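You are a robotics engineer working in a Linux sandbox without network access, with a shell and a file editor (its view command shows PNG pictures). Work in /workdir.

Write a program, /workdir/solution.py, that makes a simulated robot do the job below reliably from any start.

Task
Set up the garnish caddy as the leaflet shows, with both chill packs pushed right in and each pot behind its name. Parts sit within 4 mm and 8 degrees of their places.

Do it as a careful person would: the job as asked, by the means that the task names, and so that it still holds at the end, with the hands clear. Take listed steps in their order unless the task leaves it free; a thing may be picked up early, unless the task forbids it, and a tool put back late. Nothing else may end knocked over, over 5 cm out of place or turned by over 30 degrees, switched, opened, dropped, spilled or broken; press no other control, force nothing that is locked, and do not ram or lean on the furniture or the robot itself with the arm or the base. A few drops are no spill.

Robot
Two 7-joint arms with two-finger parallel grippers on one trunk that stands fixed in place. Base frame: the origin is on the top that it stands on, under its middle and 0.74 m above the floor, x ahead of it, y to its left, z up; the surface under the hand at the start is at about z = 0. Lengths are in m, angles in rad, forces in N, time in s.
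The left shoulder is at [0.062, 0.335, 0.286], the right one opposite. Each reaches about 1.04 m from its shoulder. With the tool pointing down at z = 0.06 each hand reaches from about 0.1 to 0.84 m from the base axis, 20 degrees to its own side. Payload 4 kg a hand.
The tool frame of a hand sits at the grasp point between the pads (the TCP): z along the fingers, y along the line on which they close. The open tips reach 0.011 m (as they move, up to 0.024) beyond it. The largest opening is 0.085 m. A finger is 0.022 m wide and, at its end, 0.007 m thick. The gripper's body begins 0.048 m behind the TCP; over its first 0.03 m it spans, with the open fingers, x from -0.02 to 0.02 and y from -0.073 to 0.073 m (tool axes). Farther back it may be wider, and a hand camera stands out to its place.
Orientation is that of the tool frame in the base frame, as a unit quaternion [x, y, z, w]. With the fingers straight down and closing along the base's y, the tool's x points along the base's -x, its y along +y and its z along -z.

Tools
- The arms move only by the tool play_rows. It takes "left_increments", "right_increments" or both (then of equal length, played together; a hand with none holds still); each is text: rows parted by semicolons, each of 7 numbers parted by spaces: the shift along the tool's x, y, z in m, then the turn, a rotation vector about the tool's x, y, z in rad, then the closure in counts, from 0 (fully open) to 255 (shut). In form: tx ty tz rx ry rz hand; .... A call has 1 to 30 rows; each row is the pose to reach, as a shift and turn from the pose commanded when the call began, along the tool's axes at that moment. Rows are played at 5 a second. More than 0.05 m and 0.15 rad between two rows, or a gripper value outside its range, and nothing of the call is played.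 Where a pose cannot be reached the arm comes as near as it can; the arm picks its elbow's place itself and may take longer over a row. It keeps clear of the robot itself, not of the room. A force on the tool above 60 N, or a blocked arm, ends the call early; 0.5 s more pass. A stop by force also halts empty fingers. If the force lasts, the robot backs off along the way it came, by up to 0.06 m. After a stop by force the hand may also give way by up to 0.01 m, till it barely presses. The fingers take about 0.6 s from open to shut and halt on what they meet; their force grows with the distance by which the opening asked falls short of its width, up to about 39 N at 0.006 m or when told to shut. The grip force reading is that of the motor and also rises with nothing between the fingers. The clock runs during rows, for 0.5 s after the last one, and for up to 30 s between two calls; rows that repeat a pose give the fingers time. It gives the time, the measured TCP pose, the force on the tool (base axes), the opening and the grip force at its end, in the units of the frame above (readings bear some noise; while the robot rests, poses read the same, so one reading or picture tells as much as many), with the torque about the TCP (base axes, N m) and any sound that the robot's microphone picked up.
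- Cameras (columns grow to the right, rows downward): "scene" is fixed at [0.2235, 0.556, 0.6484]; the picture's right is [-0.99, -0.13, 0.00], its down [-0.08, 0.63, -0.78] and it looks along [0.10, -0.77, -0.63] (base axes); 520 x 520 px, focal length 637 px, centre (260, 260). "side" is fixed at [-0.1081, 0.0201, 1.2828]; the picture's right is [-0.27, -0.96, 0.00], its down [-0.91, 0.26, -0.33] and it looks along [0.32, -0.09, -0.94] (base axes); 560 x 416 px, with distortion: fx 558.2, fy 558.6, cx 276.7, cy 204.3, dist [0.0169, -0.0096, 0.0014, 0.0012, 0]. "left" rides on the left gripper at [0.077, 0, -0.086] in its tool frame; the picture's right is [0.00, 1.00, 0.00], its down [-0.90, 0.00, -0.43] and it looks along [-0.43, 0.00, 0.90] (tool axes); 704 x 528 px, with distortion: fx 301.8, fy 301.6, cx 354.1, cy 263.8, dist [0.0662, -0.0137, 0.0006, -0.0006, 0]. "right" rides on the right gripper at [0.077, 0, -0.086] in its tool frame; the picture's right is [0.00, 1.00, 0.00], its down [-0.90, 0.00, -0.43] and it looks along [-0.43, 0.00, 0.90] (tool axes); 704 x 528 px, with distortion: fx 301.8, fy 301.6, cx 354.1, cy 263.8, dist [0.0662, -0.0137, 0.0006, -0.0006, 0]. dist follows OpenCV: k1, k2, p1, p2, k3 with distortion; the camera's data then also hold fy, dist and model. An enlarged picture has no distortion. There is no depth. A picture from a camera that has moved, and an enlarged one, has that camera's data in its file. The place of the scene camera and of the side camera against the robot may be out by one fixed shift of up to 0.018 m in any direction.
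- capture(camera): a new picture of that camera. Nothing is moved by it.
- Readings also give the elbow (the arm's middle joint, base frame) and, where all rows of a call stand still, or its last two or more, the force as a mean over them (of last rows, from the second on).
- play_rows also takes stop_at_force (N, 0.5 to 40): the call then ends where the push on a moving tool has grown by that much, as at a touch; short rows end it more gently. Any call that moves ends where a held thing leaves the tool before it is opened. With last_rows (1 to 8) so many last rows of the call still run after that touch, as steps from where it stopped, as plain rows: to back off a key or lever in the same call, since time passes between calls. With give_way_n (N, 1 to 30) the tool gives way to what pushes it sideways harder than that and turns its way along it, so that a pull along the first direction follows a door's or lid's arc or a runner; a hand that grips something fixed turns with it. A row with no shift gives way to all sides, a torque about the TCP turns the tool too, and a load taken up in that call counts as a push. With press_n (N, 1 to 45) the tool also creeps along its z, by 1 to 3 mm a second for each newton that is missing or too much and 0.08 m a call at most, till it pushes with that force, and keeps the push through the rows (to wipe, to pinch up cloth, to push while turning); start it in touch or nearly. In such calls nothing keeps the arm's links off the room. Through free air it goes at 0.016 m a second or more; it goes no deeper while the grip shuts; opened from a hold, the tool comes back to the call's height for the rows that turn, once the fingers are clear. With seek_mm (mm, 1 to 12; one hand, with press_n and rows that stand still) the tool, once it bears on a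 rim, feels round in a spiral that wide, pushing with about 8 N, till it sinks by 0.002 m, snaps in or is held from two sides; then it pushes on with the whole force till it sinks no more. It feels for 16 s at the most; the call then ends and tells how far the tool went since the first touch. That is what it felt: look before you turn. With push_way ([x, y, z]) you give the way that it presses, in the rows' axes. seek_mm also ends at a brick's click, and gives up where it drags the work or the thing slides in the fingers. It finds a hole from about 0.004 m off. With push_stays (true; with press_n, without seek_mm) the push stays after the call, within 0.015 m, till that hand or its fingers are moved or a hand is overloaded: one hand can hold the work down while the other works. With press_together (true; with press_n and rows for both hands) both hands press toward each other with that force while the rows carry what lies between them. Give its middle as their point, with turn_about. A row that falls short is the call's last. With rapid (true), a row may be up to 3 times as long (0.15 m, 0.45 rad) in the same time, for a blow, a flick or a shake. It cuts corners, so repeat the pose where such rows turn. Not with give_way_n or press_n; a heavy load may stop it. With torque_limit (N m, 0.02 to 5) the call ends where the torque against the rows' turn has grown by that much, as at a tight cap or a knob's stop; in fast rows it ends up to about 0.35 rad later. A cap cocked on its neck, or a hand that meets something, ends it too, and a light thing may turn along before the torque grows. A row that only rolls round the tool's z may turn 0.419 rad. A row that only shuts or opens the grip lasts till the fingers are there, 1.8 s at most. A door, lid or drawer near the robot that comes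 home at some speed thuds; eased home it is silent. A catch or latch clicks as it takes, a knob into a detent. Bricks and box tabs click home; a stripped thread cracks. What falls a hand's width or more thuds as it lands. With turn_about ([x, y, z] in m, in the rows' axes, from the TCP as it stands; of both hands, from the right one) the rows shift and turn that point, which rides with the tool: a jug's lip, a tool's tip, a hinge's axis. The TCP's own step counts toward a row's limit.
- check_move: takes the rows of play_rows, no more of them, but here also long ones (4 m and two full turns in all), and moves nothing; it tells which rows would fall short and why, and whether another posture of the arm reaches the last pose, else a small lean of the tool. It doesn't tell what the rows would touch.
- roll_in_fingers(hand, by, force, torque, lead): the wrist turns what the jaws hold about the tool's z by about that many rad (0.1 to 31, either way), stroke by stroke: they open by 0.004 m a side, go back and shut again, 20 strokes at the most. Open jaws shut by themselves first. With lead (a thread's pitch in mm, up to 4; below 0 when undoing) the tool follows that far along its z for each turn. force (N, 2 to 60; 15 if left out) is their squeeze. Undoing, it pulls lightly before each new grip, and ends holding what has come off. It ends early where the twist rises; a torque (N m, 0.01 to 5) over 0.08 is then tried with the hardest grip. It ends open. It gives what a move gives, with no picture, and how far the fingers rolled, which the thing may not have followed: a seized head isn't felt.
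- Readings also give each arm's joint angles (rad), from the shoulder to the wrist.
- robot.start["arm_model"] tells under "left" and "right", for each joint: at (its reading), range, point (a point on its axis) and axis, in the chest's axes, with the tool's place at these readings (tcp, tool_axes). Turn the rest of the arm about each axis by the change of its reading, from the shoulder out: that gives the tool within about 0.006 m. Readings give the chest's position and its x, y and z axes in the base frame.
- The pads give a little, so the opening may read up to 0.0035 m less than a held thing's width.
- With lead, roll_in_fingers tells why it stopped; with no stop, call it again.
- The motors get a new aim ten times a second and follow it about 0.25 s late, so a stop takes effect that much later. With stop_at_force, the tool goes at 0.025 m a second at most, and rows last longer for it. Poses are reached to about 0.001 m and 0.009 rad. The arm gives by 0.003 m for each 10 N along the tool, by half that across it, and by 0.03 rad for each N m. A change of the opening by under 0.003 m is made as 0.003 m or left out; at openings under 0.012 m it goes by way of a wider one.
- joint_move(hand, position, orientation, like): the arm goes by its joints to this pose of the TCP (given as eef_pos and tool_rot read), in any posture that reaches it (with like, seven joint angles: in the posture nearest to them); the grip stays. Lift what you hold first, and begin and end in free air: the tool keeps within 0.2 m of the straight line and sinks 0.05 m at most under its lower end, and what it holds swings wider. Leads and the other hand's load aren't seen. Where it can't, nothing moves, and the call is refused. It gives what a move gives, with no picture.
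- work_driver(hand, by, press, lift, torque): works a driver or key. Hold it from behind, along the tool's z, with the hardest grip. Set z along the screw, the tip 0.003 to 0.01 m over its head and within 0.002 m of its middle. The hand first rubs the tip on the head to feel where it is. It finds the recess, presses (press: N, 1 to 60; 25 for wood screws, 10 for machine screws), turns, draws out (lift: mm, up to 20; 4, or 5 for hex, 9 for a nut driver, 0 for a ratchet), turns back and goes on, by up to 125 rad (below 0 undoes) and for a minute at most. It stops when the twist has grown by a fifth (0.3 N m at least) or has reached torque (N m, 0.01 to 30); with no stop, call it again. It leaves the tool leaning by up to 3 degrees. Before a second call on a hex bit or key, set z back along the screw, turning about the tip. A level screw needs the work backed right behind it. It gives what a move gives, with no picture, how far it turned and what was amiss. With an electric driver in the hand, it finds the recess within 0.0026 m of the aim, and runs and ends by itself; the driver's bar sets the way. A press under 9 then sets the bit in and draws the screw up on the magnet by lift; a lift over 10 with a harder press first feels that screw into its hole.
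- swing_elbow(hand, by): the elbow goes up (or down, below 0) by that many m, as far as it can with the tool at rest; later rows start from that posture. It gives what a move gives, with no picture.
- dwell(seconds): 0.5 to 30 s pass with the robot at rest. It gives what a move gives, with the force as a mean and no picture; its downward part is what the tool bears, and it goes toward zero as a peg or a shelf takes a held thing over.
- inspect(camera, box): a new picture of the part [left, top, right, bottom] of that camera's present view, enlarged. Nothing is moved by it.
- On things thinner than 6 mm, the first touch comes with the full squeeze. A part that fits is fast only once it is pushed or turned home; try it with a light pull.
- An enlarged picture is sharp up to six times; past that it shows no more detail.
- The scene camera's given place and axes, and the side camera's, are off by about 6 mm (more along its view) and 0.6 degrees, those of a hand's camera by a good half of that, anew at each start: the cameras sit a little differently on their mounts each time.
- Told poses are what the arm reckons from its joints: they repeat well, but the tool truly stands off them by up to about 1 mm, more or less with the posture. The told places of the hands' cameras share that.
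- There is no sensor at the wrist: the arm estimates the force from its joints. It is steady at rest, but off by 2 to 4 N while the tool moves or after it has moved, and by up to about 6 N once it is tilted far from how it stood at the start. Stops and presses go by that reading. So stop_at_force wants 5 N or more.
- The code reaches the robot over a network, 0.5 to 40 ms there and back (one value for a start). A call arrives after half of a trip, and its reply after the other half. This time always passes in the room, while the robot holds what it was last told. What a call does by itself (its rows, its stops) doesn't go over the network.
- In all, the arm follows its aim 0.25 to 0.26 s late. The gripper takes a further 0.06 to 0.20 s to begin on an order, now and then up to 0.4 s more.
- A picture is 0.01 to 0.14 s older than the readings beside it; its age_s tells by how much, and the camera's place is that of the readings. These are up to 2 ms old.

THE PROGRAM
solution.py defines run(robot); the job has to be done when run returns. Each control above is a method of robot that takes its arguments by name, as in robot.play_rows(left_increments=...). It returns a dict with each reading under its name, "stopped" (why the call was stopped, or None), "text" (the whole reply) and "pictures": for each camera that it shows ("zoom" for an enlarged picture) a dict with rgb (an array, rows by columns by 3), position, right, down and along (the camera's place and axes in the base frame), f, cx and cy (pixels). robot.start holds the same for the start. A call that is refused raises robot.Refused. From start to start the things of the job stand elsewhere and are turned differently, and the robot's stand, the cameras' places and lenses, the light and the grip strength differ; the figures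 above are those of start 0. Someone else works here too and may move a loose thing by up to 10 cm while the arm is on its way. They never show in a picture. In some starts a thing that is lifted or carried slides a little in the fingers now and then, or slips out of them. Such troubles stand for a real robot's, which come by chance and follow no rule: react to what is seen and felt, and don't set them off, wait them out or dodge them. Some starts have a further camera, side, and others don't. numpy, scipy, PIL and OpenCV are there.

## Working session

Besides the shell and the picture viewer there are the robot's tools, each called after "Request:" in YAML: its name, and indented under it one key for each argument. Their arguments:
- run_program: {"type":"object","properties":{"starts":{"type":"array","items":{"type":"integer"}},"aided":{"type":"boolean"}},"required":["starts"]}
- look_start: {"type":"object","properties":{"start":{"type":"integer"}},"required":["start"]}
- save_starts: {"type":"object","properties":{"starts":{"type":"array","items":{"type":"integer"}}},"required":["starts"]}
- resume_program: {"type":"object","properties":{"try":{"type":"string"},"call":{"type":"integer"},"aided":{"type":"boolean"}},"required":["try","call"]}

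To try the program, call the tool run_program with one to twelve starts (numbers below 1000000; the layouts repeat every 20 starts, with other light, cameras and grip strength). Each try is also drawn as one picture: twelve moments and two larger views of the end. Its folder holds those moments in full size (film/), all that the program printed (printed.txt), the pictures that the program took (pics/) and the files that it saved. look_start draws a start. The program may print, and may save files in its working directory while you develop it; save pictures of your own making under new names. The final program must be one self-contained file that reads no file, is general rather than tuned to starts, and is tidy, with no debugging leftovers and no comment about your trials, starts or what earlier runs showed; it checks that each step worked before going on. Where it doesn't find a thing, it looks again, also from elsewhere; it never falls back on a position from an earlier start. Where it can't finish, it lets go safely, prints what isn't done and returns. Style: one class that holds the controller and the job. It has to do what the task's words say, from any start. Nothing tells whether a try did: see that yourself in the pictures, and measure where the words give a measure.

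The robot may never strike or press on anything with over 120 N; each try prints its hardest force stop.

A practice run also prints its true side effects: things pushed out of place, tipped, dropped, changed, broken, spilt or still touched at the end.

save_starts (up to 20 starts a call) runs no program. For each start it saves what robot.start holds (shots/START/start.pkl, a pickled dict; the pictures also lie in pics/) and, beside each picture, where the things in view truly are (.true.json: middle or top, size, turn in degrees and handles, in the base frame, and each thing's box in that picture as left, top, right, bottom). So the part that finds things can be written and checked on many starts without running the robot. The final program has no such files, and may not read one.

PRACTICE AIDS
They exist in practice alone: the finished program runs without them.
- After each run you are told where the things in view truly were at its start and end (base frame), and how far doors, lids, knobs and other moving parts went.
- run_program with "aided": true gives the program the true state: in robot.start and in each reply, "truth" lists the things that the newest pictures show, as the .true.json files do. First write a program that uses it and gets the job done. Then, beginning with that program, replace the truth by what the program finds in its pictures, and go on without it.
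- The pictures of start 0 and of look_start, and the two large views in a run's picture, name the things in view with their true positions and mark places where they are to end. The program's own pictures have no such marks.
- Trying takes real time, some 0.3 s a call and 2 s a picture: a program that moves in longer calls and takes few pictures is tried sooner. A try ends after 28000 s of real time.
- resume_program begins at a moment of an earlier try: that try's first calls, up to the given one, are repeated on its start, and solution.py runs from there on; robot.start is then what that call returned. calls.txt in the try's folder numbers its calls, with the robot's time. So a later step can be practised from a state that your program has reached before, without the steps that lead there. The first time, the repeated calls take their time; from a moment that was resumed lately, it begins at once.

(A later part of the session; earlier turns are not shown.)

```bash
cd /workdir; cat > tmp/ov.py <<'E'
import pickle,json,numpy as np,cv2
from PIL import Image
for i in range(20):
    s=pickle.load(open(f'shots/{i}/start.pkl','rb'))
    T={}
    for c in s['pictures']:
        for t in json.load(open(f'shots/{i}/pics/000_{c}.true.json'))['things']:
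            T[(t['name'],tuple(t['centre']))]=t
    b=[t for k,t in T.items() if k[0]=='grey prep board'][0]
    o=np.array(b['centre'][:2])
    print('==',i,len(s['pictures']),'board',b['centre'],b['yaw'],'L',s['left_eef_pos'],'R',s['right_eef_pos'], s['pictures']['left']['f'])
    print('    ','; '.join(f"{t['name'].replace('garnish ','').replace('caddy leaf','leaf')} {int(round((t['centre'][0]-o[0])*1000))},{int(round((t['centre'][1]-o[1])*1000))},{int(t['yaw'])}" for k,t in sorted(T.items()) if k[0] not in('grey prep board',)))
E
python3 tmp/ov.py
```

```text
== 0 4 board [0.355, -0.105, 0.006] -90.0 L [0.359, 0.1139, 0.3768] R [0.4974, -0.2189, 0.2692] 301.8
     leaflet 270,0,-90; cherry pot -20,250,-80; chill pack -80,-227,-94; chill pack 38,-229,-86; clear hood 112,20,-88; divider 60,230,0; divider 95,230,0; divider 130,230,0; divider block 95,230,-90; caddy 5,-13,-90; lemon pot -112,250,-85; olive pot -98,147,-56; onion pot -25,172,-98; pick cup -105,-56,166
== 1 4 board [0.355, -0.055, 0.006] -90.0 L [0.5007, 0.21, 0.2698] R [0.4433, -0.1219, 0.3162] 301.8
     leaflet 270,0,-90; cherry pot -20,250,-80; chill pack -80,-227,-94; chill pack 38,-229,-86; clear hood 112,20,-88; divider 60,230,0; divider 95,230,0; divider 130,230,0; divider block 95,230,-90; caddy 5,-13,-90; lemon pot -96,251,-108; olive pot -115,165,-105; onion pot -25,172,-98; pick cup -93,-71,156
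== 2 4 board [0.305, -0.055, 0.006] -90.0 L [0.4883, 0.2386, 0.2974] R [0.428, -0.1675, 0.3012] 301.8
     leaflet 270,0,-90; cherry pot -20,250,-80; chill pack -80,-227,-94; chill pack 39,-275,5; clear hood 112,20,-88; divider 60,230,0; divider 95,230,0; divider 130,230,0; divider block 95,230,-90; caddy 5,-13,-90; lemon pot -110,231,141; olive pot -133,148,-176; onion pot -25,172,-98; pick cup -104,-74,-152
== 3 4 board [0.355, -0.055, 0.006] -90.0 L [0.4109, 0.2073, 0.297] R [0.4227, -0.182, 0.321] 301.8
     leaflet 270,0,-90; cherry pot -30,268,-156; chill pack -87,-231,-22; chill pack 38,-229,-86; clear hood 112,20,-88; divider 60,230,0; divider 95,230,0; divider 130,230,0; divider block 95,230,-90; caddy 5,-13,-90; lemon pot -112,250,-85; olive pot -115,165,-105; onion pot -25,172,-98; pick cup 129,-249,-44
== 4 4 board [0.305, -0.105, 0.006] -90.0 L [0.3583, 0.114, 0.3568] R [0.474, -0.2662, 0.3021] 301.8
     leaflet 270,0,-90; cherry pot -20,250,-80; chill pack -80,-227,-94; chill pack 38,-229,-86; clear hood 112,20,-88; divider 60,230,0; divider 95,230,0; divider 130,230,0; divider block 95,230,-90; caddy 5,-13,-90; lemon pot -112,250,-85; olive pot -115,165,-105; onion pot -25,172,-98; pick cup -126,3,72
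== 5 4 board [0.355, -0.055, 0.006] -90.0 L [0.509, 0.3219, 0.287] R [0.4354, -0.1471, 0.2765] 301.8
     leaflet 270,0,-90; cherry pot -20,250,-80; chill pack -80,-227,-94; chill pack 63,-259,151; clear hood 112,20,-88; divider 60,230,0; divider 95,230,0; divider 130,230,0; divider block 95,230,-90; caddy 5,-13,-90; lemon pot -112,250,-85; olive pot -115,165,-105; onion pot -25,172,-98; pick cup -69,-23,-8
== 6 4 board [0.355, -0.055, 0.006] -90.0 L [0.3452, 0.1509, 0.3735] R [0.4383, -0.1382, 0.3109] 301.8
     leaflet 270,0,-90; cherry pot -20,250,-80; chill pack -80,-227,-94; chill pack 38,-229,-86; clear hood 112,20,-88; divider 60,230,0; divider 95,230,0; divider 130,230,0; divider block 95,230,-90; caddy 5,-13,-90; lemon pot -112,250,-85; olive pot -115,165,-105; onion pot -25,172,-98; pick cup -57,-48,0
== 7 4 board [0.355, -0.055, 0.006] -90.0 L [0.4103, 0.2068, 0.3072] R [0.4136, -0.2013, 0.3486] 301.8
     leaflet 270,0,-90; cherry pot -20,250,-80; chill pack -80,-227,-94; chill pack 38,-229,-86; clear hood 112,20,-88; divider 60,230,0; divider 95,230,0; divider 130,230,0; divider block 95,230,-90; caddy 5,-13,-90; lemon pot -112,250,-85; olive pot -128,180,108; onion pot -25,172,-98; pick cup 133,-147,-179
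== 8 4 board [0.355, -0.055, 0.006] -90.0 L [0.3928, 0.2388, 0.37] R [0.4475, -0.1052, 0.2861] 301.8
     leaflet 270,0,-90; cherry pot -20,250,-80; chill pack -80,-227,-94; chill pack 38,-229,-86; clear hood 113,34,-84; divider 60,230,0; divider 95,230,0; divider 130,230,0; divider block 95,230,-90; caddy 5,-13,-90; lemon pot -99,246,-118; olive pot -115,165,-105; onion pot -25,172,-98; pick cup -130,-29,124
== 9 4 board [0.355, -0.055, 0.006] -90.0 L [0.4927, 0.2291, 0.2817] R [0.3637, -0.0966, 0.3744] 301.8
     leaflet 270,0,-90; cherry pot -20,250,-80; chill pack -80,-227,-94; chill pack 38,-229,-86; clear hood 112,20,-88; divider 60,230,0; divider 95,230,0; divider 130,230,0; divider block 95,230,-90; caddy 5,-13,-90; lemon pot -96,265,-68; olive pot -115,165,-105; onion pot -25,172,-98; pick cup -81,-40,84
== 10 4 board [0.355, -0.055, 0.006] -90.0 L [0.4099, 0.2085, 0.3072] R [0.4476, -0.1067, 0.3154] 301.8
     leaflet 270,0,-90; cherry pot -38,245,-84; chill pack -80,-227,-94; chill pack 38,-229,-86; clear hood 116,47,93; divider 60,230,0; divider 95,230,0; divider 130,230,0; divider block 95,230,-90; caddy 5,-13,-90; lemon pot -112,250,-85; olive pot -115,165,-105; onion pot -25,172,-98; pick cup -152,47,-33
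== 11 4 board [0.355, -0.055, 0.006] -90.0 L [0.4227, 0.1809, 0.3604] R [0.4417, -0.1275, 0.2847] 301.8
     leaflet 270,0,-90; cherry pot -20,250,-80; chill pack -80,-227,-94; chill pack 57,-248,97; clear hood 112,20,-88; divider 60,230,0; divider 95,230,0; divider 130,230,0; divider block 95,230,-90; caddy 5,-13,-90; lemon pot -112,250,-85; olive pot -126,153,125; onion pot -25,172,-98; pick cup -106,-76,-177
== 12 4 board [0.355, -0.055, 0.006] -90.0 L [0.4958, 0.2221, 0.2942] R [0.4259, -0.1727, 0.299] 301.8
     leaflet 270,0,-90; cherry pot -20,250,-80; chill pack -80,-227,-94; chill pack 38,-229,-86; clear hood 112,20,-88; divider 60,230,0; divider 95,230,0; divider 130,230,0; divider block 95,230,-90; caddy 5,-13,-90; lemon pot -112,250,-85; olive pot -115,165,-105; onion pot -9,175,-50; pick cup -156,-51,-66
== 13 4 board [0.355, -0.055, 0.006] -90.0 L [0.4225, 0.181, 0.2876] R [0.4326, -0.1554, 0.2726] 301.8
     leaflet 270,0,-90; cherry pot -4,259,15; chill pack -80,-227,-94; chill pack 46,-261,-4; clear hood 112,20,-88; divider 60,230,0; divider 95,230,0; divider 130,230,0; divider block 95,230,-90; caddy 5,-13,-90; lemon pot -108,269,143; olive pot -115,165,-105; onion pot -25,172,-98; pick cup -125,-110,-122
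== 14 4 board [0.355, -0.055, 0.006] -90.0 L [0.4084, 0.2111, 0.3486] R [0.4298, -0.1627, 0.3413] 301.8
     leaflet 270,0,-90; cherry pot -2,247,-128; chill pack -80,-227,-94; chill pack 52,-251,-118; clear hood 112,20,-88; divider 60,230,0; divider 95,230,0; divider 130,230,0; divider block 95,230,-90; caddy 5,-13,-90; lemon pot -112,250,-85; olive pot -97,145,-92; onion pot -25,172,-98; pick cup 120,-136,176
== 15 4 board [0.355, -0.055, 0.006] -90.0 L [0.3446, 0.1511, 0.3695] R [0.4292, -0.165, 0.2901] 301.8
     leaflet 270,0,-90; cherry pot -20,250,-80; chill pack -80,-227,-94; chill pack 38,-229,-86; clear hood 112,20,-88; divider 60,230,0; divider 95,230,0; divider 130,230,0; divider block 95,230,-90; caddy 5,-13,-90; lemon pot -123,267,132; olive pot -115,165,-105; onion pot -25,172,-98; pick cup -75,14,-88
== 16 4 board [0.355, -0.055, 0.006] -90.0 L [0.4328, 0.1545, 0.3474] R [0.428, -0.1671, 0.3183] 301.8
     leaflet 270,0,-90; cherry pot -20,250,-80; chill pack -80,-227,-94; chill pack 38,-229,-86; clear hood 112,20,-88; divider 60,230,0; divider 95,230,0; divider 130,230,0; divider block 95,230,-90; caddy 5,-13,-90; lemon pot -98,266,152; olive pot -115,165,-105; onion pot -25,172,-98; pick cup 132,-289,-87
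== 17 4 board [0.355, -0.055, 0.006] -90.0 L [0.409, 0.21, 0.3411] R [0.3538, -0.1289, 0.3747] 301.8
     leaflet 270,0,-90; cherry pot -20,250,-80; chill pack -80,-227,-94; chill pack 38,-229,-86; clear hood 112,20,-88; divider 60,230,0; divider 95,230,0; divider 130,230,0; divider block 95,230,-90; caddy 5,-13,-90; lemon pot -131,255,29; olive pot -115,165,-105; onion pot -25,172,-98; pick cup -104,-117,85
== 18 4 board [0.355, -0.055, 0.006] -90.0 L [0.4903, 0.234, 0.3134] R [0.4254, -0.1746, 0.2869] 301.8
     leaflet 270,0,-90; cherry pot -20,250,-80; chill pack -80,-227,-94; chill pack 38,-229,-86; clear hood 112,20,-88; divider 60,230,0; divider 95,230,0; divider 130,230,0; divider block 95,230,-90; caddy 5,-13,-90; lemon pot -112,250,-85; olive pot -115,165,-105; onion pot -25,172,-98; pick cup -62,-29,-24
== 19 4 board [0.355, -0.055, 0.006] -90.0 L [0.4369, 0.1425, 0.2914] R [0.4969, -0.2192, 0.3117] 301.8
     leaflet 270,0,-90; cherry pot -20,250,-80; chill pack -80,-227,-94; chill pack 48,-264,-100; clear hood 112,20,-88; divider 60,230,0; divider 95,230,0; divider 130,230,0; divider block 95,230,-90; caddy 5,-13,-90; lemon pot -112,250,-85; olive pot -115,165,-105; onion pot -25,172,-98; pick cup 129,-245,3
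```

```bash
cd /workdir; cat > tmp/m.py <<'E'
import pickle,numpy as np,cv2
from PIL import Image
ims=[]
for i in range(20):
    s=pickle.load(open(f'shots/{i}/start.pkl','rb'))
    ims.append(cv2.resize(s['pictures']['scene']['rgb'],(400,400),interpolation=cv2.INTER_AREA))
    print(i,{c:(p['rgb'].shape,p['f'],p['position'].round(2).tolist()) for c,p in s['pictures'].items() if c in('scene','side')})
Image.fromarray(np.vstack([np.hstack(ims[r*5:r*5+5]) for r in range(4)])).save('tmp/m.png')
E
python3 tmp/m.py
```

```text
0 {'scene': ((520, 520, 3), 637.4, [0.22, 0.56, 0.65]), 'side': ((416, 560, 3), 558.2, [-0.11, 0.02, 1.28])}
1 {'scene': ((520, 520, 3), 563.0, [0.05, 0.38, 0.85]), 'side': ((416, 560, 3), 510.9, [0.85, -0.02, 0.75])}
2 {'scene': ((520, 520, 3), 610.1, [-0.2, 0.34, 0.84]), 'side': ((416, 560, 3), 558.2, [-0.55, 0.69, 1.4])}
3 {'scene': ((520, 520, 3), 714.3, [0.9, 0.73, 0.78]), 'side': ((416, 560, 3), 463.1, [0.09, -0.1, 1.0])}
4 {'scene': ((520, 520, 3), 576.5, [-0.03, 0.29, 0.86]), 'side': ((416, 560, 3), 558.2, [0.85, -0.28, 1.15])}
5 {'scene': ((520, 520, 3), 589.3, [-0.1, 0.36, 0.9]), 'side': ((416, 560, 3), 558.2, [-0.41, 0.69, 1.5])}
6 {'scene': ((520, 520, 3), 531.1, [0.58, 0.36, 0.81]), 'side': ((416, 560, 3), 507.4, [-0.0, -0.04, 0.96])}
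7 {'scene': ((520, 520, 3), 533.7, [-0.02, 0.39, 0.82]), 'side': ((416, 560, 3), 486.1, [0.9, -0.21, 0.65])}
8 {'scene': ((520, 520, 3), 677.4, [0.09, 0.63, 0.62]), 'side': ((416, 560, 3), 443.1, [0.72, 0.3, 0.77])}
9 {'scene': ((520, 520, 3), 714.3, [1.07, 0.01, 1.03]), 'side': ((416, 560, 3), 558.2, [-0.13, -0.02, 1.3])}
10 {'scene': ((520, 520, 3), 580.4, [0.82, 0.09, 0.76]), 'side': ((416, 560, 3), 463.5, [0.07, 0.0, 0.98])}
11 {'scene': ((520, 520, 3), 714.3, [0.99, 0.35, 1.02]), 'side': ((416, 560, 3), 506.9, [0.01, 0.12, 0.97])}
12 {'scene': ((520, 520, 3), 466.8, [-0.01, 0.37, 0.83]), 'side': ((416, 560, 3), 492.0, [0.75, 0.03, 0.83])}
13 {'scene': ((520, 520, 3), 559.2, [0.96, 0.12, 0.6]), 'side': ((416, 560, 3), 558.2, [-0.08, -0.15, 1.33])}
14 {'scene': ((520, 520, 3), 672.4, [0.08, 0.63, 0.6]), 'side': ((416, 560, 3), 498.2, [0.85, -0.15, 0.78])}
15 {'scene': ((520, 520, 3), 622.5, [0.8, -0.36, 0.72]), 'side': ((416, 560, 3), 488.3, [0.09, -0.04, 1.0])}
16 {'scene': ((520, 520, 3), 568.6, [-0.01, 0.41, 0.84]), 'side': ((416, 560, 3), 500.1, [0.87, 0.28, 0.66])}
17 {'scene': ((520, 520, 3), 558.7, [0.06, 0.43, 0.82]), 'side': ((416, 560, 3), 485.5, [0.78, -0.05, 0.82])}
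18 {'scene': ((520, 520, 3), 512.3, [0.92, 0.04, 0.67]), 'side': ((416, 560, 3), 469.4, [0.11, 0.19, 0.96])}
19 {'scene': ((520, 520, 3), 547.1, [0.97, -0.14, 0.62]), 'side': ((416, 560, 3), 558.2, [-0.16, 1.22, 1.0])}
```

View /workdir/tmp/m.png

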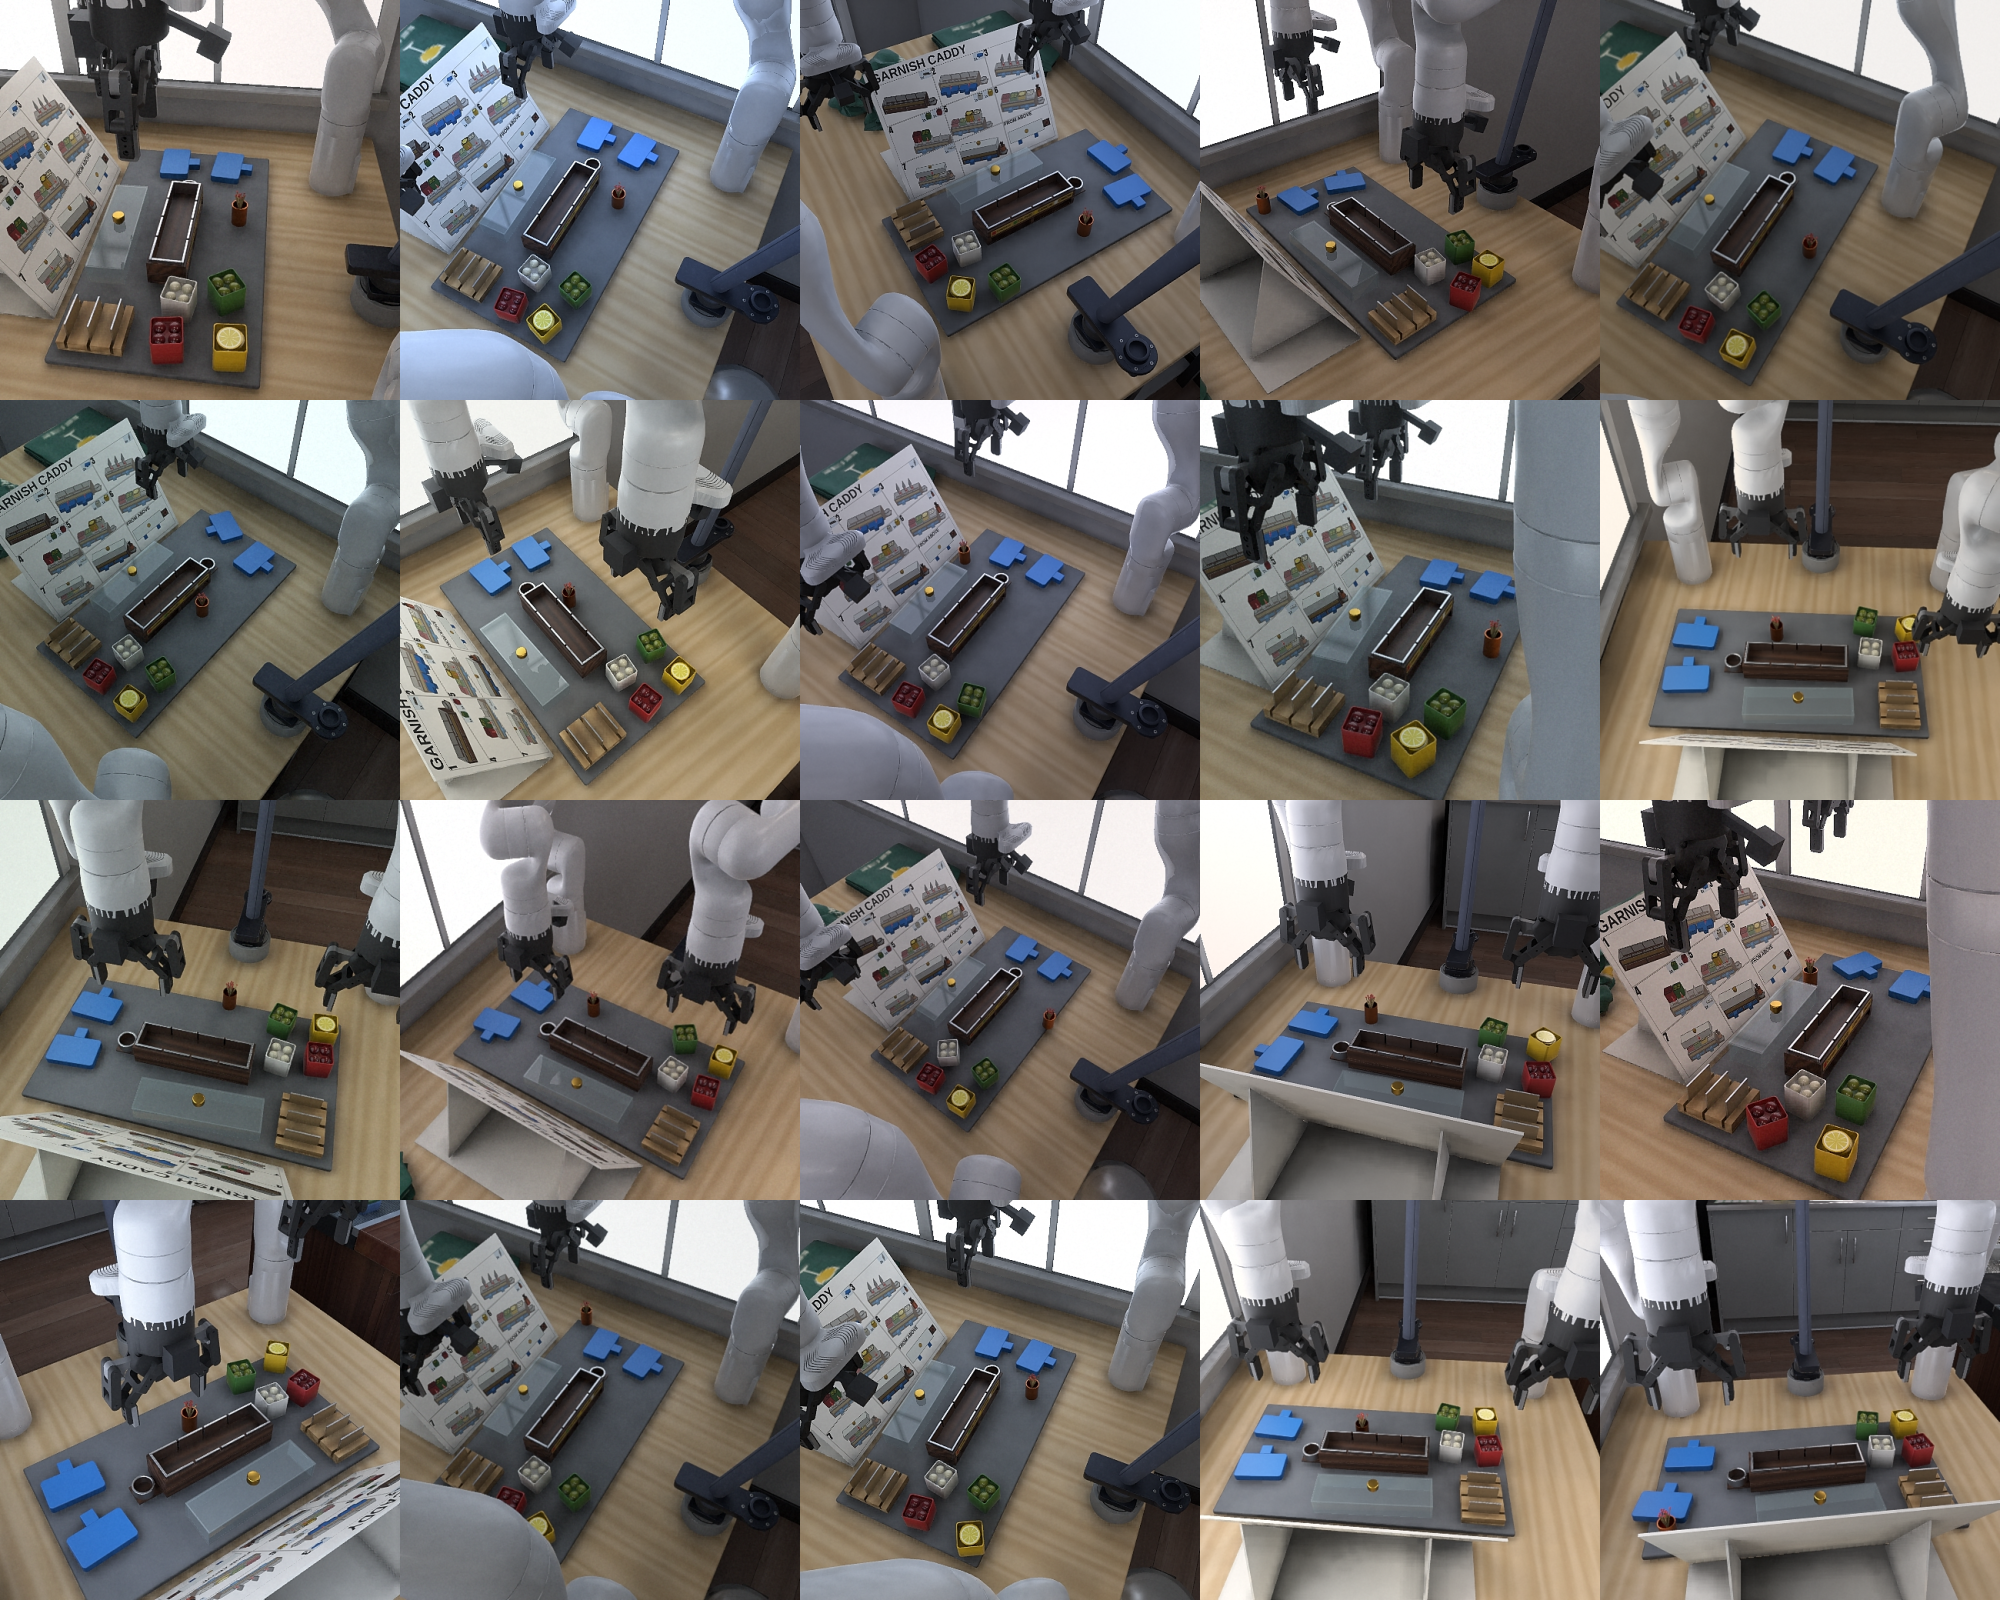

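```bash
cd /workdir; cat > base.py <<'E'
import numpy as np, cv2
from scipy.spatial.transform import Rotation as Rot
from PIL import Image
DOWN=np.diag([-1.,1.,-1.])
def Rz(a): return Rot.from_euler('z',a,degrees=True).as_matrix()
def Ry(a): return Rot.from_euler('y',a,degrees=True).as_matrix()
def Rx(a): return Rot.from_euler('x',a,degrees=True).as_matrix()
class B:
    def __init__(s,robot):
        s.r=robot; s.last=robot.start; s.g={'left':0,'right':0}
    def pose(s,h): return np.array(s.last[h+'_eef_pos']),Rot.from_quat(s.last[h+'_tool_rot']).as_matrix()
    def rows(s,h,p,R,g=None,step=0.04,ang=0.13,hold=0):
        p0,R0=s.pose(h); R=R0 if R is None else R
        d=R0.T@(np.array(p)-p0); w=Rot.from_matrix(R0.T@R).as_rotvec()
        n=max(1,int(np.ceil(max(np.linalg.norm(d)/step,np.linalg.norm(w)/ang))))
        g=s.g[h] if g is None else g
        return [list(d*k/n)+list(w*k/n)+[g] for k in list(range(1,n+1))+[n]*hold]
    def txt(s,rows): return '; '.join(' '.join(f'{v:.5f}' for v in r[:6])+f' {int(r[6])}' for r in rows)
    def move(s,h,p,R=None,g=None,step=0.04,ang=0.13,hold=0,**kw):
        while True:
            rows=s.rows(h,p,R,g,step,ang,hold)
            s.last=s.r.play_rows(**{h+'_increments':s.txt(rows[:30])},**kw)
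            if g is not None: s.g[h]=g
            if len(rows)<=30 or s.last['stopped']: break
        p1,R1=s.pose(h)
        print('move',h,np.round(p,4),'->',p1,'err',np.round((p1-p)*1000,1),'ang',None if R is None else np.round(np.degrees(Rot.from_matrix(R1@R.T).as_rotvec()),2),'F',s.last[h+'_ft_force'],'w',s.last[h+'_width'],s.last[h+'_grasp_force'],'stop',s.last['stopped'],'t',s.last['t'])
        return s.last
    def cam(s,h,pos,along_R):
        s.move(h,np.array(pos)-along_R@np.array([0.077,0,-0.086]),along_R)
    def save(s,name,c,box=None):
        r=s.r.capture(camera=c) if box is None else s.r.inspect(camera=c,box=box)
        p=r['pictures'][c if box is None else 'zoom']
        Image.fromarray(p['rgb']).save(name+'.png')
        import pickle; pickle.dump(p,open(name+'.pkl','wb'))
        return p
E
cat > e1.py <<'E'
def run(robot):
    b=B(robot)
    r=b.move('left',[0.35,0.3,0.37],DOWN)
    print(r['text']); print(r.keys(), list(r.get('pictures',{})))
    b.cam('right',[0.30,-0.105,0.36],Ry(-55)@DOWN)
    p=b.save('leaf','right')
    b.save('leafz','right',[150,0,560,330])
    print({k:(v if k!='rgb' else v.shape) for k,v in b.save('leafz0','right',[150,20,300,130]).items()})
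    b.cam('right',[0.15,-0.105,0.20],Ry(-40)@DOWN)
    b.save('front','right')
    b.save('frontz','right',[150,50,560,330])
E
cat base.py e1.py > solution.py
```

```text
(no output)
```

Request:
run_program:
  starts: [0]

```text
start 0: the program ran to its end; ended at 7 s after 8 calls; force stops 0; side effects: none; picture: runs/002_start0/film.png
truly, at the start (base frame, m): chill pack middle [0.275, -0.332, 0.02], turned -94.0 degrees; chill pack middle [0.393, -0.334, 0.02], turned -86.0 degrees; divider middle [0.415, 0.125, 0.039], turned 0.0 degrees; divider middle [0.45, 0.125, 0.039], turned 0.0 degrees; divider middle [0.485, 0.125, 0.039], turned 0.0 degrees; cherry pot middle [0.335, 0.145, 0.037], turned -80.0 degrees; olive pot middle [0.257, 0.042, 0.037], turned -56.0 degrees; lemon pot middle [0.243, 0.145, 0.037], turned -85.0 degrees; onion pot middle [0.33, 0.067, 0.037], turned -98.0 degrees; clear hood middle [0.467, -0.085, 0.042], turned -88.0 degrees; pick cup middle [0.25, -0.161, 0.046], turned 166.0 degrees; caddy leaflet middle [0.625, -0.105, 0.133], turned -90.0 degrees; garnish caddy middle [0.36, -0.118, 0.04], turned -90.0 degrees; grey prep board middle [0.355, -0.105, 0.006], turned -90.0 degrees; divider block middle [0.45, 0.125, 0.022], turned -90.0 degrees
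truly, at the end (base frame, m): chill pack middle [0.275, -0.332, 0.02], turned -94.0 degrees; chill pack middle [0.393, -0.334, 0.02], turned -86.0 degrees; divider middle [0.415, 0.125, 0.039], turned 0.0 degrees; divider middle [0.45, 0.125, 0.039], turned 0.0 degrees; divider middle [0.485, 0.125, 0.039], turned 0.0 degrees; cherry pot middle [0.335, 0.145, 0.037], turned -80.0 degrees; olive pot middle [0.257, 0.042, 0.037], turned -56.0 degrees; lemon pot middle [0.243, 0.145, 0.037], turned -85.0 degrees; onion pot middle [0.33, 0.067, 0.037], turned -98.0 degrees; clear hood middle [0.467, -0.085, 0.042], turned -88.0 degrees; pick cup middle [0.25, -0.161, 0.046], turned 166.0 degrees; garnish caddy middle [0.36, -0.118, 0.04], turned -90.0 degrees; grey prep board middle [0.355, -0.105, 0.006], turned -90.0 degrees; divider block middle [0.45, 0.125, 0.022], turned -90.0 degrees; caddy leaflet middle [0.625, -0.105, 0.133], turned -90.0 degrees
move left [0.35 0.3  0.37] -> [0.349  0.2997 0.3705] err [-1.  -0.3  0.5] ang [-0.11 -0.11  0.  ] F [0.4, -0.4, 0.3] w 0.0853 0.0 stop None t 1.7
t: 1.7
left_eef_pos: [0.349, 0.2997, 0.3705]
left_tool_rot: [0.0, 1.0, -0.001, 0.001]
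left_ft_force: [0.4, -0.4, 0.3]
left_torque: [0.02, 0.24, 0.0]
left_width: 0.0853
left_grasp_force: 0.0
left_joint angles: [-0.051, -0.052, -0.14, 1.705, -0.009, 1.487, 3.053]
left_elbow: [0.0371, 0.3339, 0.706]
right_eef_pos: [0.4974, -0.2188, 0.2692]
right_tool_rot: [0.0, 1.0, 0.0, 0.0]
right_ft_force: [0.0, -0.1, 0.0]
right_torque: [0.01, 0.03, 0.0]
right_width: 0.0853
right_grasp_force: 0.2
right_joint angles: [-0.349, 0.545, -0.967, 1.497, 0.454, 1.339, 2.487]
right_elbow: [0.2578, -0.411, 0.6479]
left joints allow a turn about the tool's z of: [0.0, -6.109]
chest position: [0.0, -0.0, 0.2858]
chest axes: [[1.0, 0.0001, 0.0], [-0.0001, 1.0, 0.0], [0.0, 0.0, 1.0]]
dict_keys(['stopped', 'text', 't', 'left_eef_pos', 'left_tool_rot', 'left_ft_force', 'left_torque', 'left_width', 'left_grasp_force', 'left_joint angles', 'left_elbow', 'right_eef_pos', 'right_tool_rot', 'right_ft_force', 'right_torque', 'right_width', 'right_grasp_force', 'right_joint angles', 'right_elbow', "left joints allow a turn about the tool's z of", 'chest position', 'chest axes', 'pictures']) []
move right [ 0.4146 -0.105   0.3737] -> [ 0.4145 -0.1052  0.3737] err [-0.1 -0.2 -0. ] ang [-0.1  -0.13 -0.05] F [1.7, 1.9, 1.2] w 0.0853 0.0 stop None t 3.9
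{'position': array([ 0.2991, -0.1055,  0.3584]), 'right': array([ 7.e-04,  1.e+00, -6.e-04]), 'down': array([1.649e-01, 5.000e-04, 9.864e-01]), 'along': array([ 9.864e-01, -8.000e-04, -1.649e-01]), 'f': 1466.4, 'cx': 957.1, 'cy': 1149.2, 'age_s': 0.106, 'rgb': (525, 704, 3)}
move right [ 0.2643 -0.105   0.1836] -> [ 0.2637 -0.105   0.1837] err [-0.6  0.   0.1] ang [0.11 0.23 0.04] F [0.6, 0.6, 1.6] w 0.0853 0.1 stop None t 6.8
```

```bash
cd /workdir; ls -R runs/002_start0; cat runs/002_start0/calls.txt | cut -c1-200
```

```text
runs/002_start0:
calls.txt
film
film.png
front.pkl
front.png
frontz.pkl
frontz.png
leaf.pkl
leaf.png
leafz.pkl
leafz.png
leafz0.pkl
leafz0.png
pics
printed.txt
solution.py

runs/002_start0/film:
00_0s.png
01_0s.png
02_0s.png
03_7s.png
04_7s.png
05_7s.png
06_7s.png
07_7s.png
08_7s.png
09_7s.png
10_7s.png
11_7s.png

runs/002_start0/pics:
000_left.json
000_left.png
000_right.json
000_right.png
000_scene.json
000_scene.png
000_side.json
000_side.png
003_right.json
003_right.png
004_zoom.json
004_zoom.png
005_zoom.json
005_zoom.png
008_right.json
008_right.png
009_zoom.json
009_zoom.png
1 1.7 s play_rows
2 3.9 s play_rows
3 3.9 s capture
4 4.2 s inspect
5 4.4 s inspect
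6 6.8 s play_rows
7 6.8 s capture
8 7.1 s inspect
```

View /workdir/runs/002_start0/film.png

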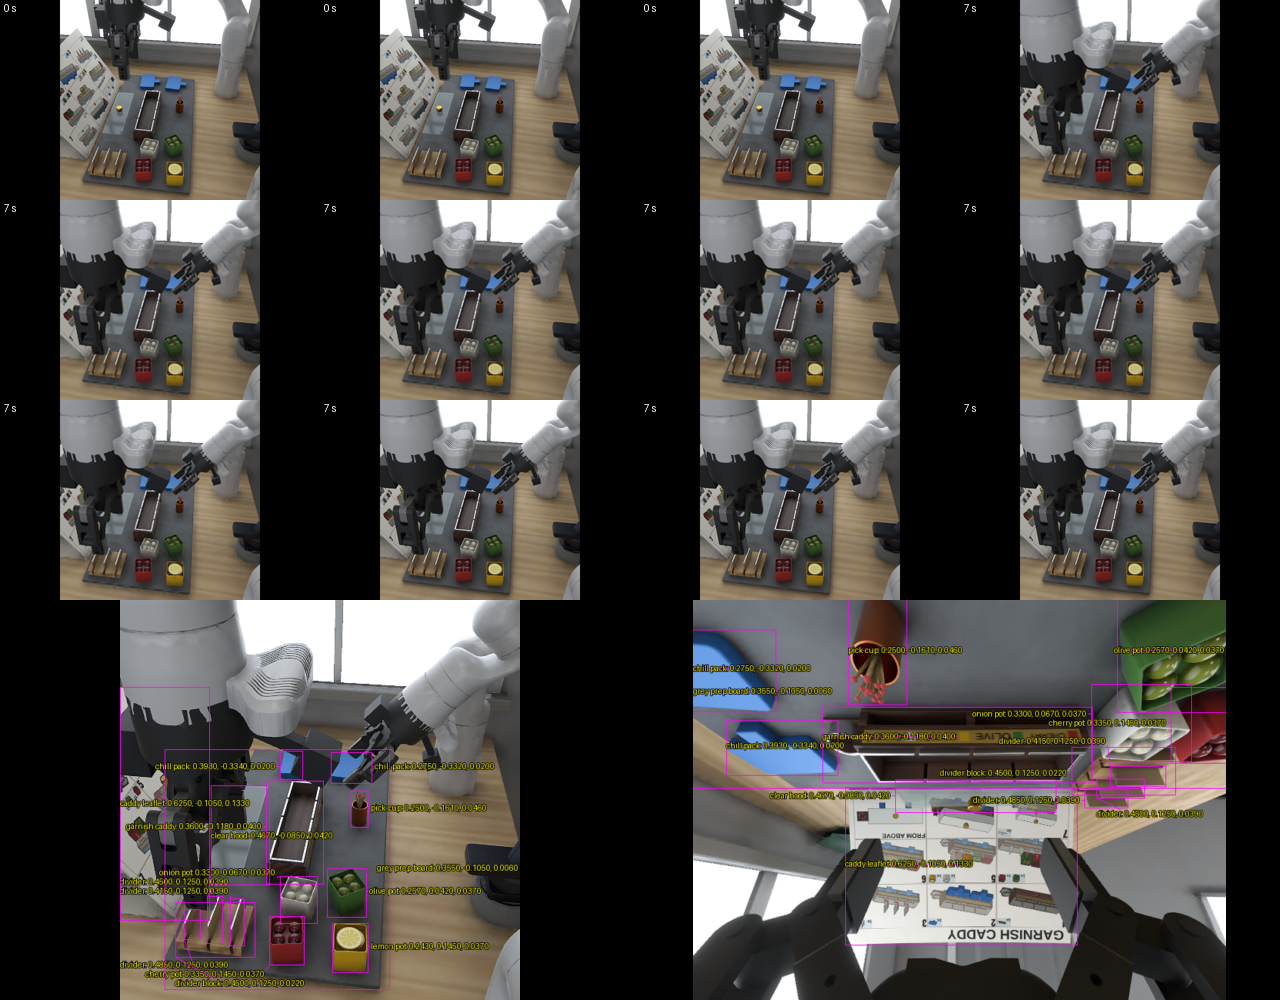

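```bash
cd /workdir; python3 -c "
from PIL import Image
d='runs/002_start0/'
a=[Image.open(d+n+'.png').rotate(180) for n in ['leafz','leafz0','front','frontz']]
W=Image.new('RGB',(1408,1130))
for i,x in enumerate(a): W.paste(x,((i%2)*704,(i//2)*570))
W.save('tmp/m.png')"
```

```text
(no output)
```

View /workdir/tmp/m.png

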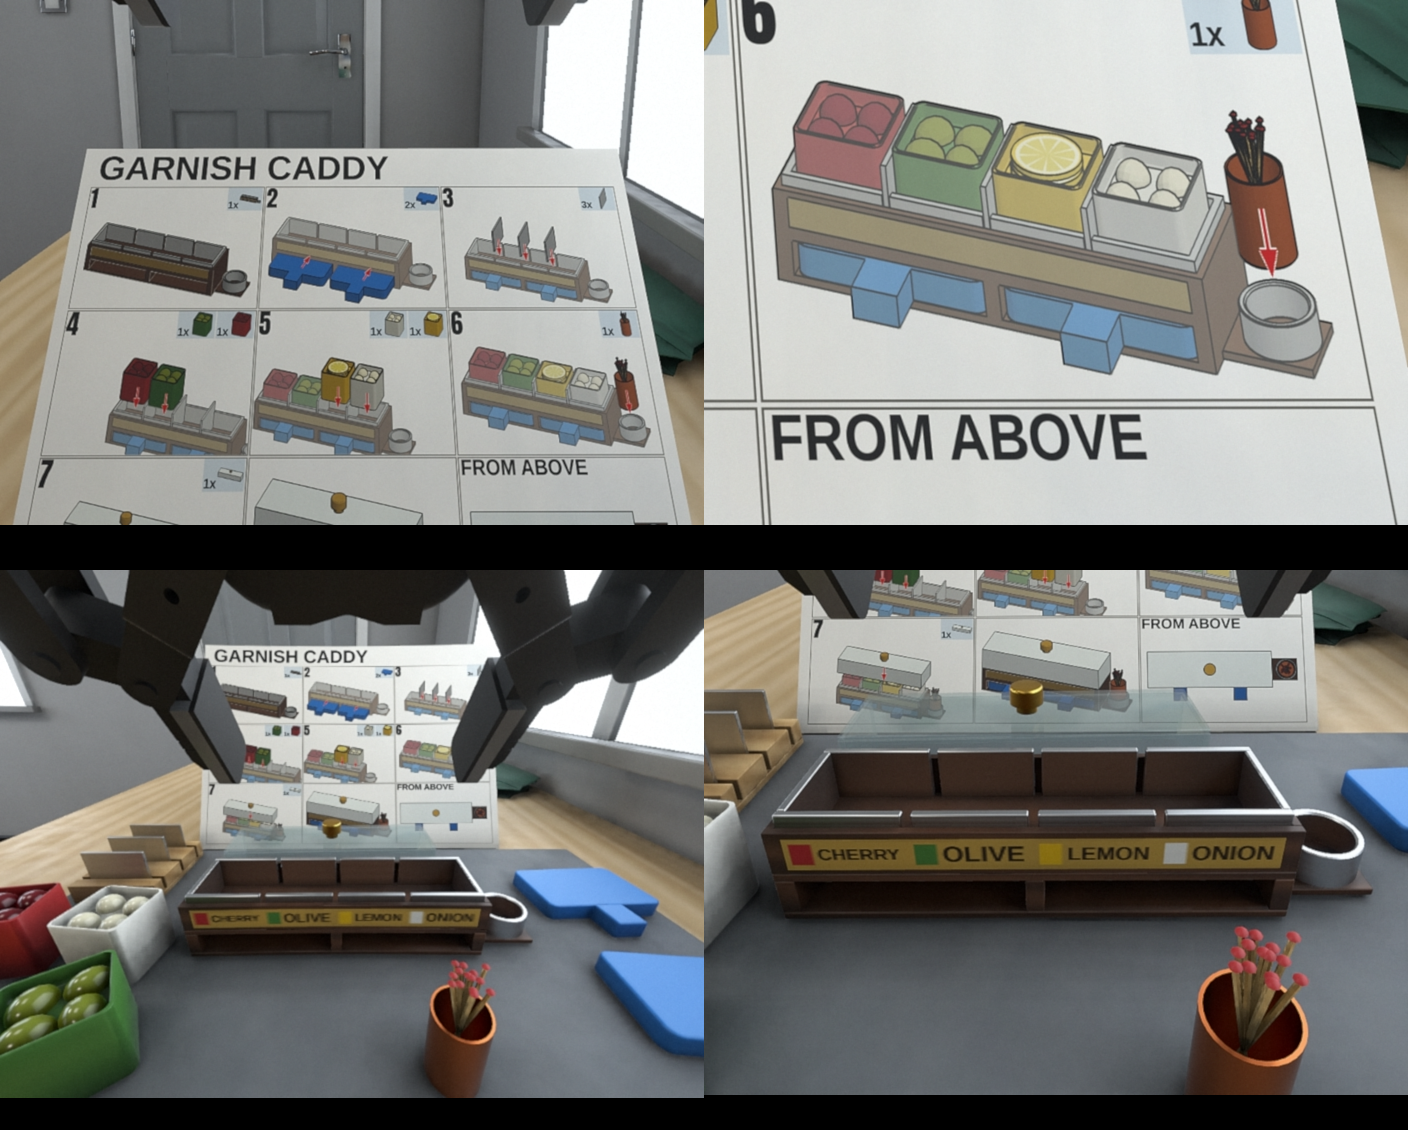

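```bash
cd /workdir; cat > e1.py <<'E'
def proj(p,X):
    d=np.array(X)-p['position']; z=d@p['along']; x,y=d@p['right']/z,d@p['down']/z
    k=p.get('dist',np.zeros(5)); r2=x*x+y*y; f=1+k[0]*r2+k[1]*r2*r2
    return np.array([p['cx']+p['f']*x*f,p['cy']+p.get('fy',p['f'])*y*f])
def zoom(b,name,h,X,half):
    p,R=b.pose(h)
    c=dict(b.r.start['pictures'][h]); c['position']=p+R@np.array([0.077,0,-0.086]); c['right']=R[:,1]; c['down']=R@np.array([-.902,0,-.431]); c['along']=R@np.array([-.431,0,.902])
    u,v=proj(c,X); hw=half*c['f']/np.linalg.norm(c['position']-X)
    box=[int(max(0,u-hw)),int(max(0,v-hw*.75)),int(min(704,u+hw)),int(min(528,v+hw*.75))]
    b.save(name,h,box)
def run(robot):
    b=B(robot)
    r=b.move('left',[0.35,0.35,0.37],DOWN)
    b.cam('right',[0.36,-0.105,0.30],Ry(-55)@DOWN)
    for i in range(3):
        for j in range(3):
            zoom(b,f'leaf{i}{j}','right',[0.655-0.05*i,-0.105+0.135*(1-j),0.19-0.075*i],0.08)
    b.cam('right',[0.17,-0.105,0.13],Ry(-60)@DOWN)
    b.save('c0','right')
    zoom(b,'c0a','right',[0.33,-0.02,0.04],0.06)
    zoom(b,'c0b','right',[0.33,-0.10,0.04],0.06)
    zoom(b,'c0c','right',[0.33,-0.21,0.04],0.06)
    zoom(b,'c0d','right',[0.41,0.125,0.04],0.08)
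    zoom(b,'c0e','right',[0.39,-0.33,0.02],0.08)
    b.cam('right',[0.20,-0.1,0.26],Ry(-20)@DOWN)
    b.cam('right',[0.36,-0.095,0.24],DOWN)
    b.save('c1','right')
    zoom(b,'c1a','right',[0.36,-0.02,0.068],0.06)
    zoom(b,'c1b','right',[0.36,-0.10,0.068],0.06)
    zoom(b,'c1c','right',[0.36,-0.2,0.068],0.06)
    zoom(b,'c1d','right',[0.467,-0.085,0.06],0.14)
    b.cam('right',[0.39,-0.33,0.20],DOWN)
    b.save('c2','right')
    zoom(b,'c2a','right',[0.393,-0.334,0.028],0.07)
    zoom(b,'c2b','right',[0.36,-0.23,0.028],0.05)
    b.cam('right',[0.25,-0.33,0.30],DOWN)
    b.cam('left',[0.40,0.125,0.22],DOWN)
    b.save('c3','left')
    zoom(b,'c3a','left',[0.45,0.125,0.04],0.07)
    zoom(b,'c3b','left',[0.33,0.1,0.06],0.08)
    b.cam('left',[0.40,0.3,0.22],DOWN)
    b.cam('left',[0.45,0.30,0.15],Rz(-90)@Ry(-45)@DOWN)
    b.save('c4','left')
    zoom(b,'c4a','left',[0.45,0.125,0.04],0.07)
    zoom(b,'c4b','left',[0.45,0.02,0.04],0.08)
E
cat base.py e1.py > solution.py
```

```text
(no output)
```

Request:
run_program:
  starts: [4]

```text
start 4: the program crashed; ended at 12 s after 16 calls; force stops 0; side effects: none; picture: runs/003_start4/film.png
truly, at the start (base frame, m): chill pack middle [0.225, -0.332, 0.02], turned -94.0 degrees; chill pack middle [0.343, -0.334, 0.02], turned -86.0 degrees; divider middle [0.365, 0.125, 0.039], turned 0.0 degrees; divider middle [0.4, 0.125, 0.039], turned 0.0 degrees; divider middle [0.435, 0.125, 0.039], turned 0.0 degrees; cherry pot middle [0.285, 0.145, 0.037], turned -80.0 degrees; olive pot middle [0.19, 0.06, 0.037], turned -105.0 degrees; lemon pot middle [0.193, 0.145, 0.037], turned -85.0 degrees; onion pot middle [0.28, 0.067, 0.037], turned -98.0 degrees; clear hood middle [0.417, -0.085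, 0.042], turned -88.0 degrees; pick cup middle [0.179, -0.102, 0.046], turned 72.0 degrees; caddy leaflet middle [0.575, -0.105, 0.133], turned -90.0 degrees; divider block middle [0.4, 0.125, 0.022], turned -90.0 degrees; garnish caddy middle [0.31, -0.118, 0.04], turned -90.0 degrees; grey prep board middle [0.305, -0.105, 0.006], turned -90.0 degrees
truly, at the end (base frame, m): chill pack middle [0.225, -0.332, 0.02], turned -94.0 degrees; chill pack middle [0.343, -0.334, 0.02], turned -86.0 degrees; divider middle [0.365, 0.125, 0.039], turned 0.0 degrees; divider middle [0.4, 0.125, 0.039], turned 0.0 degrees; divider middle [0.435, 0.125, 0.039], turned 0.0 degrees; cherry pot middle [0.285, 0.145, 0.037], turned -80.0 degrees; olive pot middle [0.19, 0.06, 0.037], turned -105.0 degrees; lemon pot middle [0.193, 0.145, 0.037], turned -85.0 degrees; onion pot middle [0.28, 0.067, 0.037], turned -98.0 degrees; clear hood middle [0.417, -0.085, 0.042], turned -88.0 degrees; pick cup middle [0.179, -0.102, 0.046], turned 72.0 degrees; garnish caddy middle [0.31, -0.118, 0.04], turned -90.0 degrees; grey prep board middle [0.305, -0.105, 0.006], turned -90.0 degrees; caddy leaflet middle [0.575, -0.105, 0.133], turned -90.0 degrees; divider block middle [0.4, 0.125, 0.022], turned -90.0 degrees
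move left [0.35 0.35 0.37] -> [0.3506 0.3499 0.37  ] err [ 0.6 -0.1  0. ] ang [0.   0.11 0.11] F [1.1, -0.2, 0.7] w 0.0852 0.0 stop None t 4.1
move right [ 0.4746 -0.105   0.3137] -> [ 0.4746 -0.1053  0.3141] err [-0.  -0.3  0.4] ang [ 0.21  0.23 -0.41] F [1.8, -1.3, 2.7] w 0.0852 0.1 stop None t 6.6
move right [ 0.283  -0.105   0.1537] -> [ 0.3355 -0.1063  0.1968] err [52.5 -1.3 43.1] ang [-0.26  1.33 -0.02] F [1.6, -1.0, 2.2] w 0.0852 0.1 stop None t 10.9
Traceback (most recent call last):
  File "solution.py", line 57, in run
    zoom(b,'c0c','right',[0.33,-0.21,0.04],0.06)
    ~~~~^^^^^^^^^^^^^^^^^^^^^^^^^^^^^^^^^^^^^^^^
  File "solution.py", line 45, in zoom
    b.save(name,h,box)
    ~~~~~~^^^^^^^^^^^^
  File "solution.py", line 31, in save
    r=s.r.capture(camera=c) if box is None else s.r.inspect(camera=c,box=box)
                                                ~~~~~~~~~~~^^^^^^^^^^^^^^^^^^
Refused: -2 is not a number from 0 to 528
```

```bash
cd /workdir; sed -i "s/b.cam('right',\[0.17,-0.105,0.13\],Ry(-60)@DOWN)/b.cam('right',[0.17,-0.105,0.15],Ry(-40)@DOWN)/" e1.py
sed -i "s/^    b.save(name,h,box)/    try: b.save(name,h,box)\n    except Exception as e: print(name,e)/" e1.py; cat base.py e1.py > solution.py
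```

```text
(no output)
```

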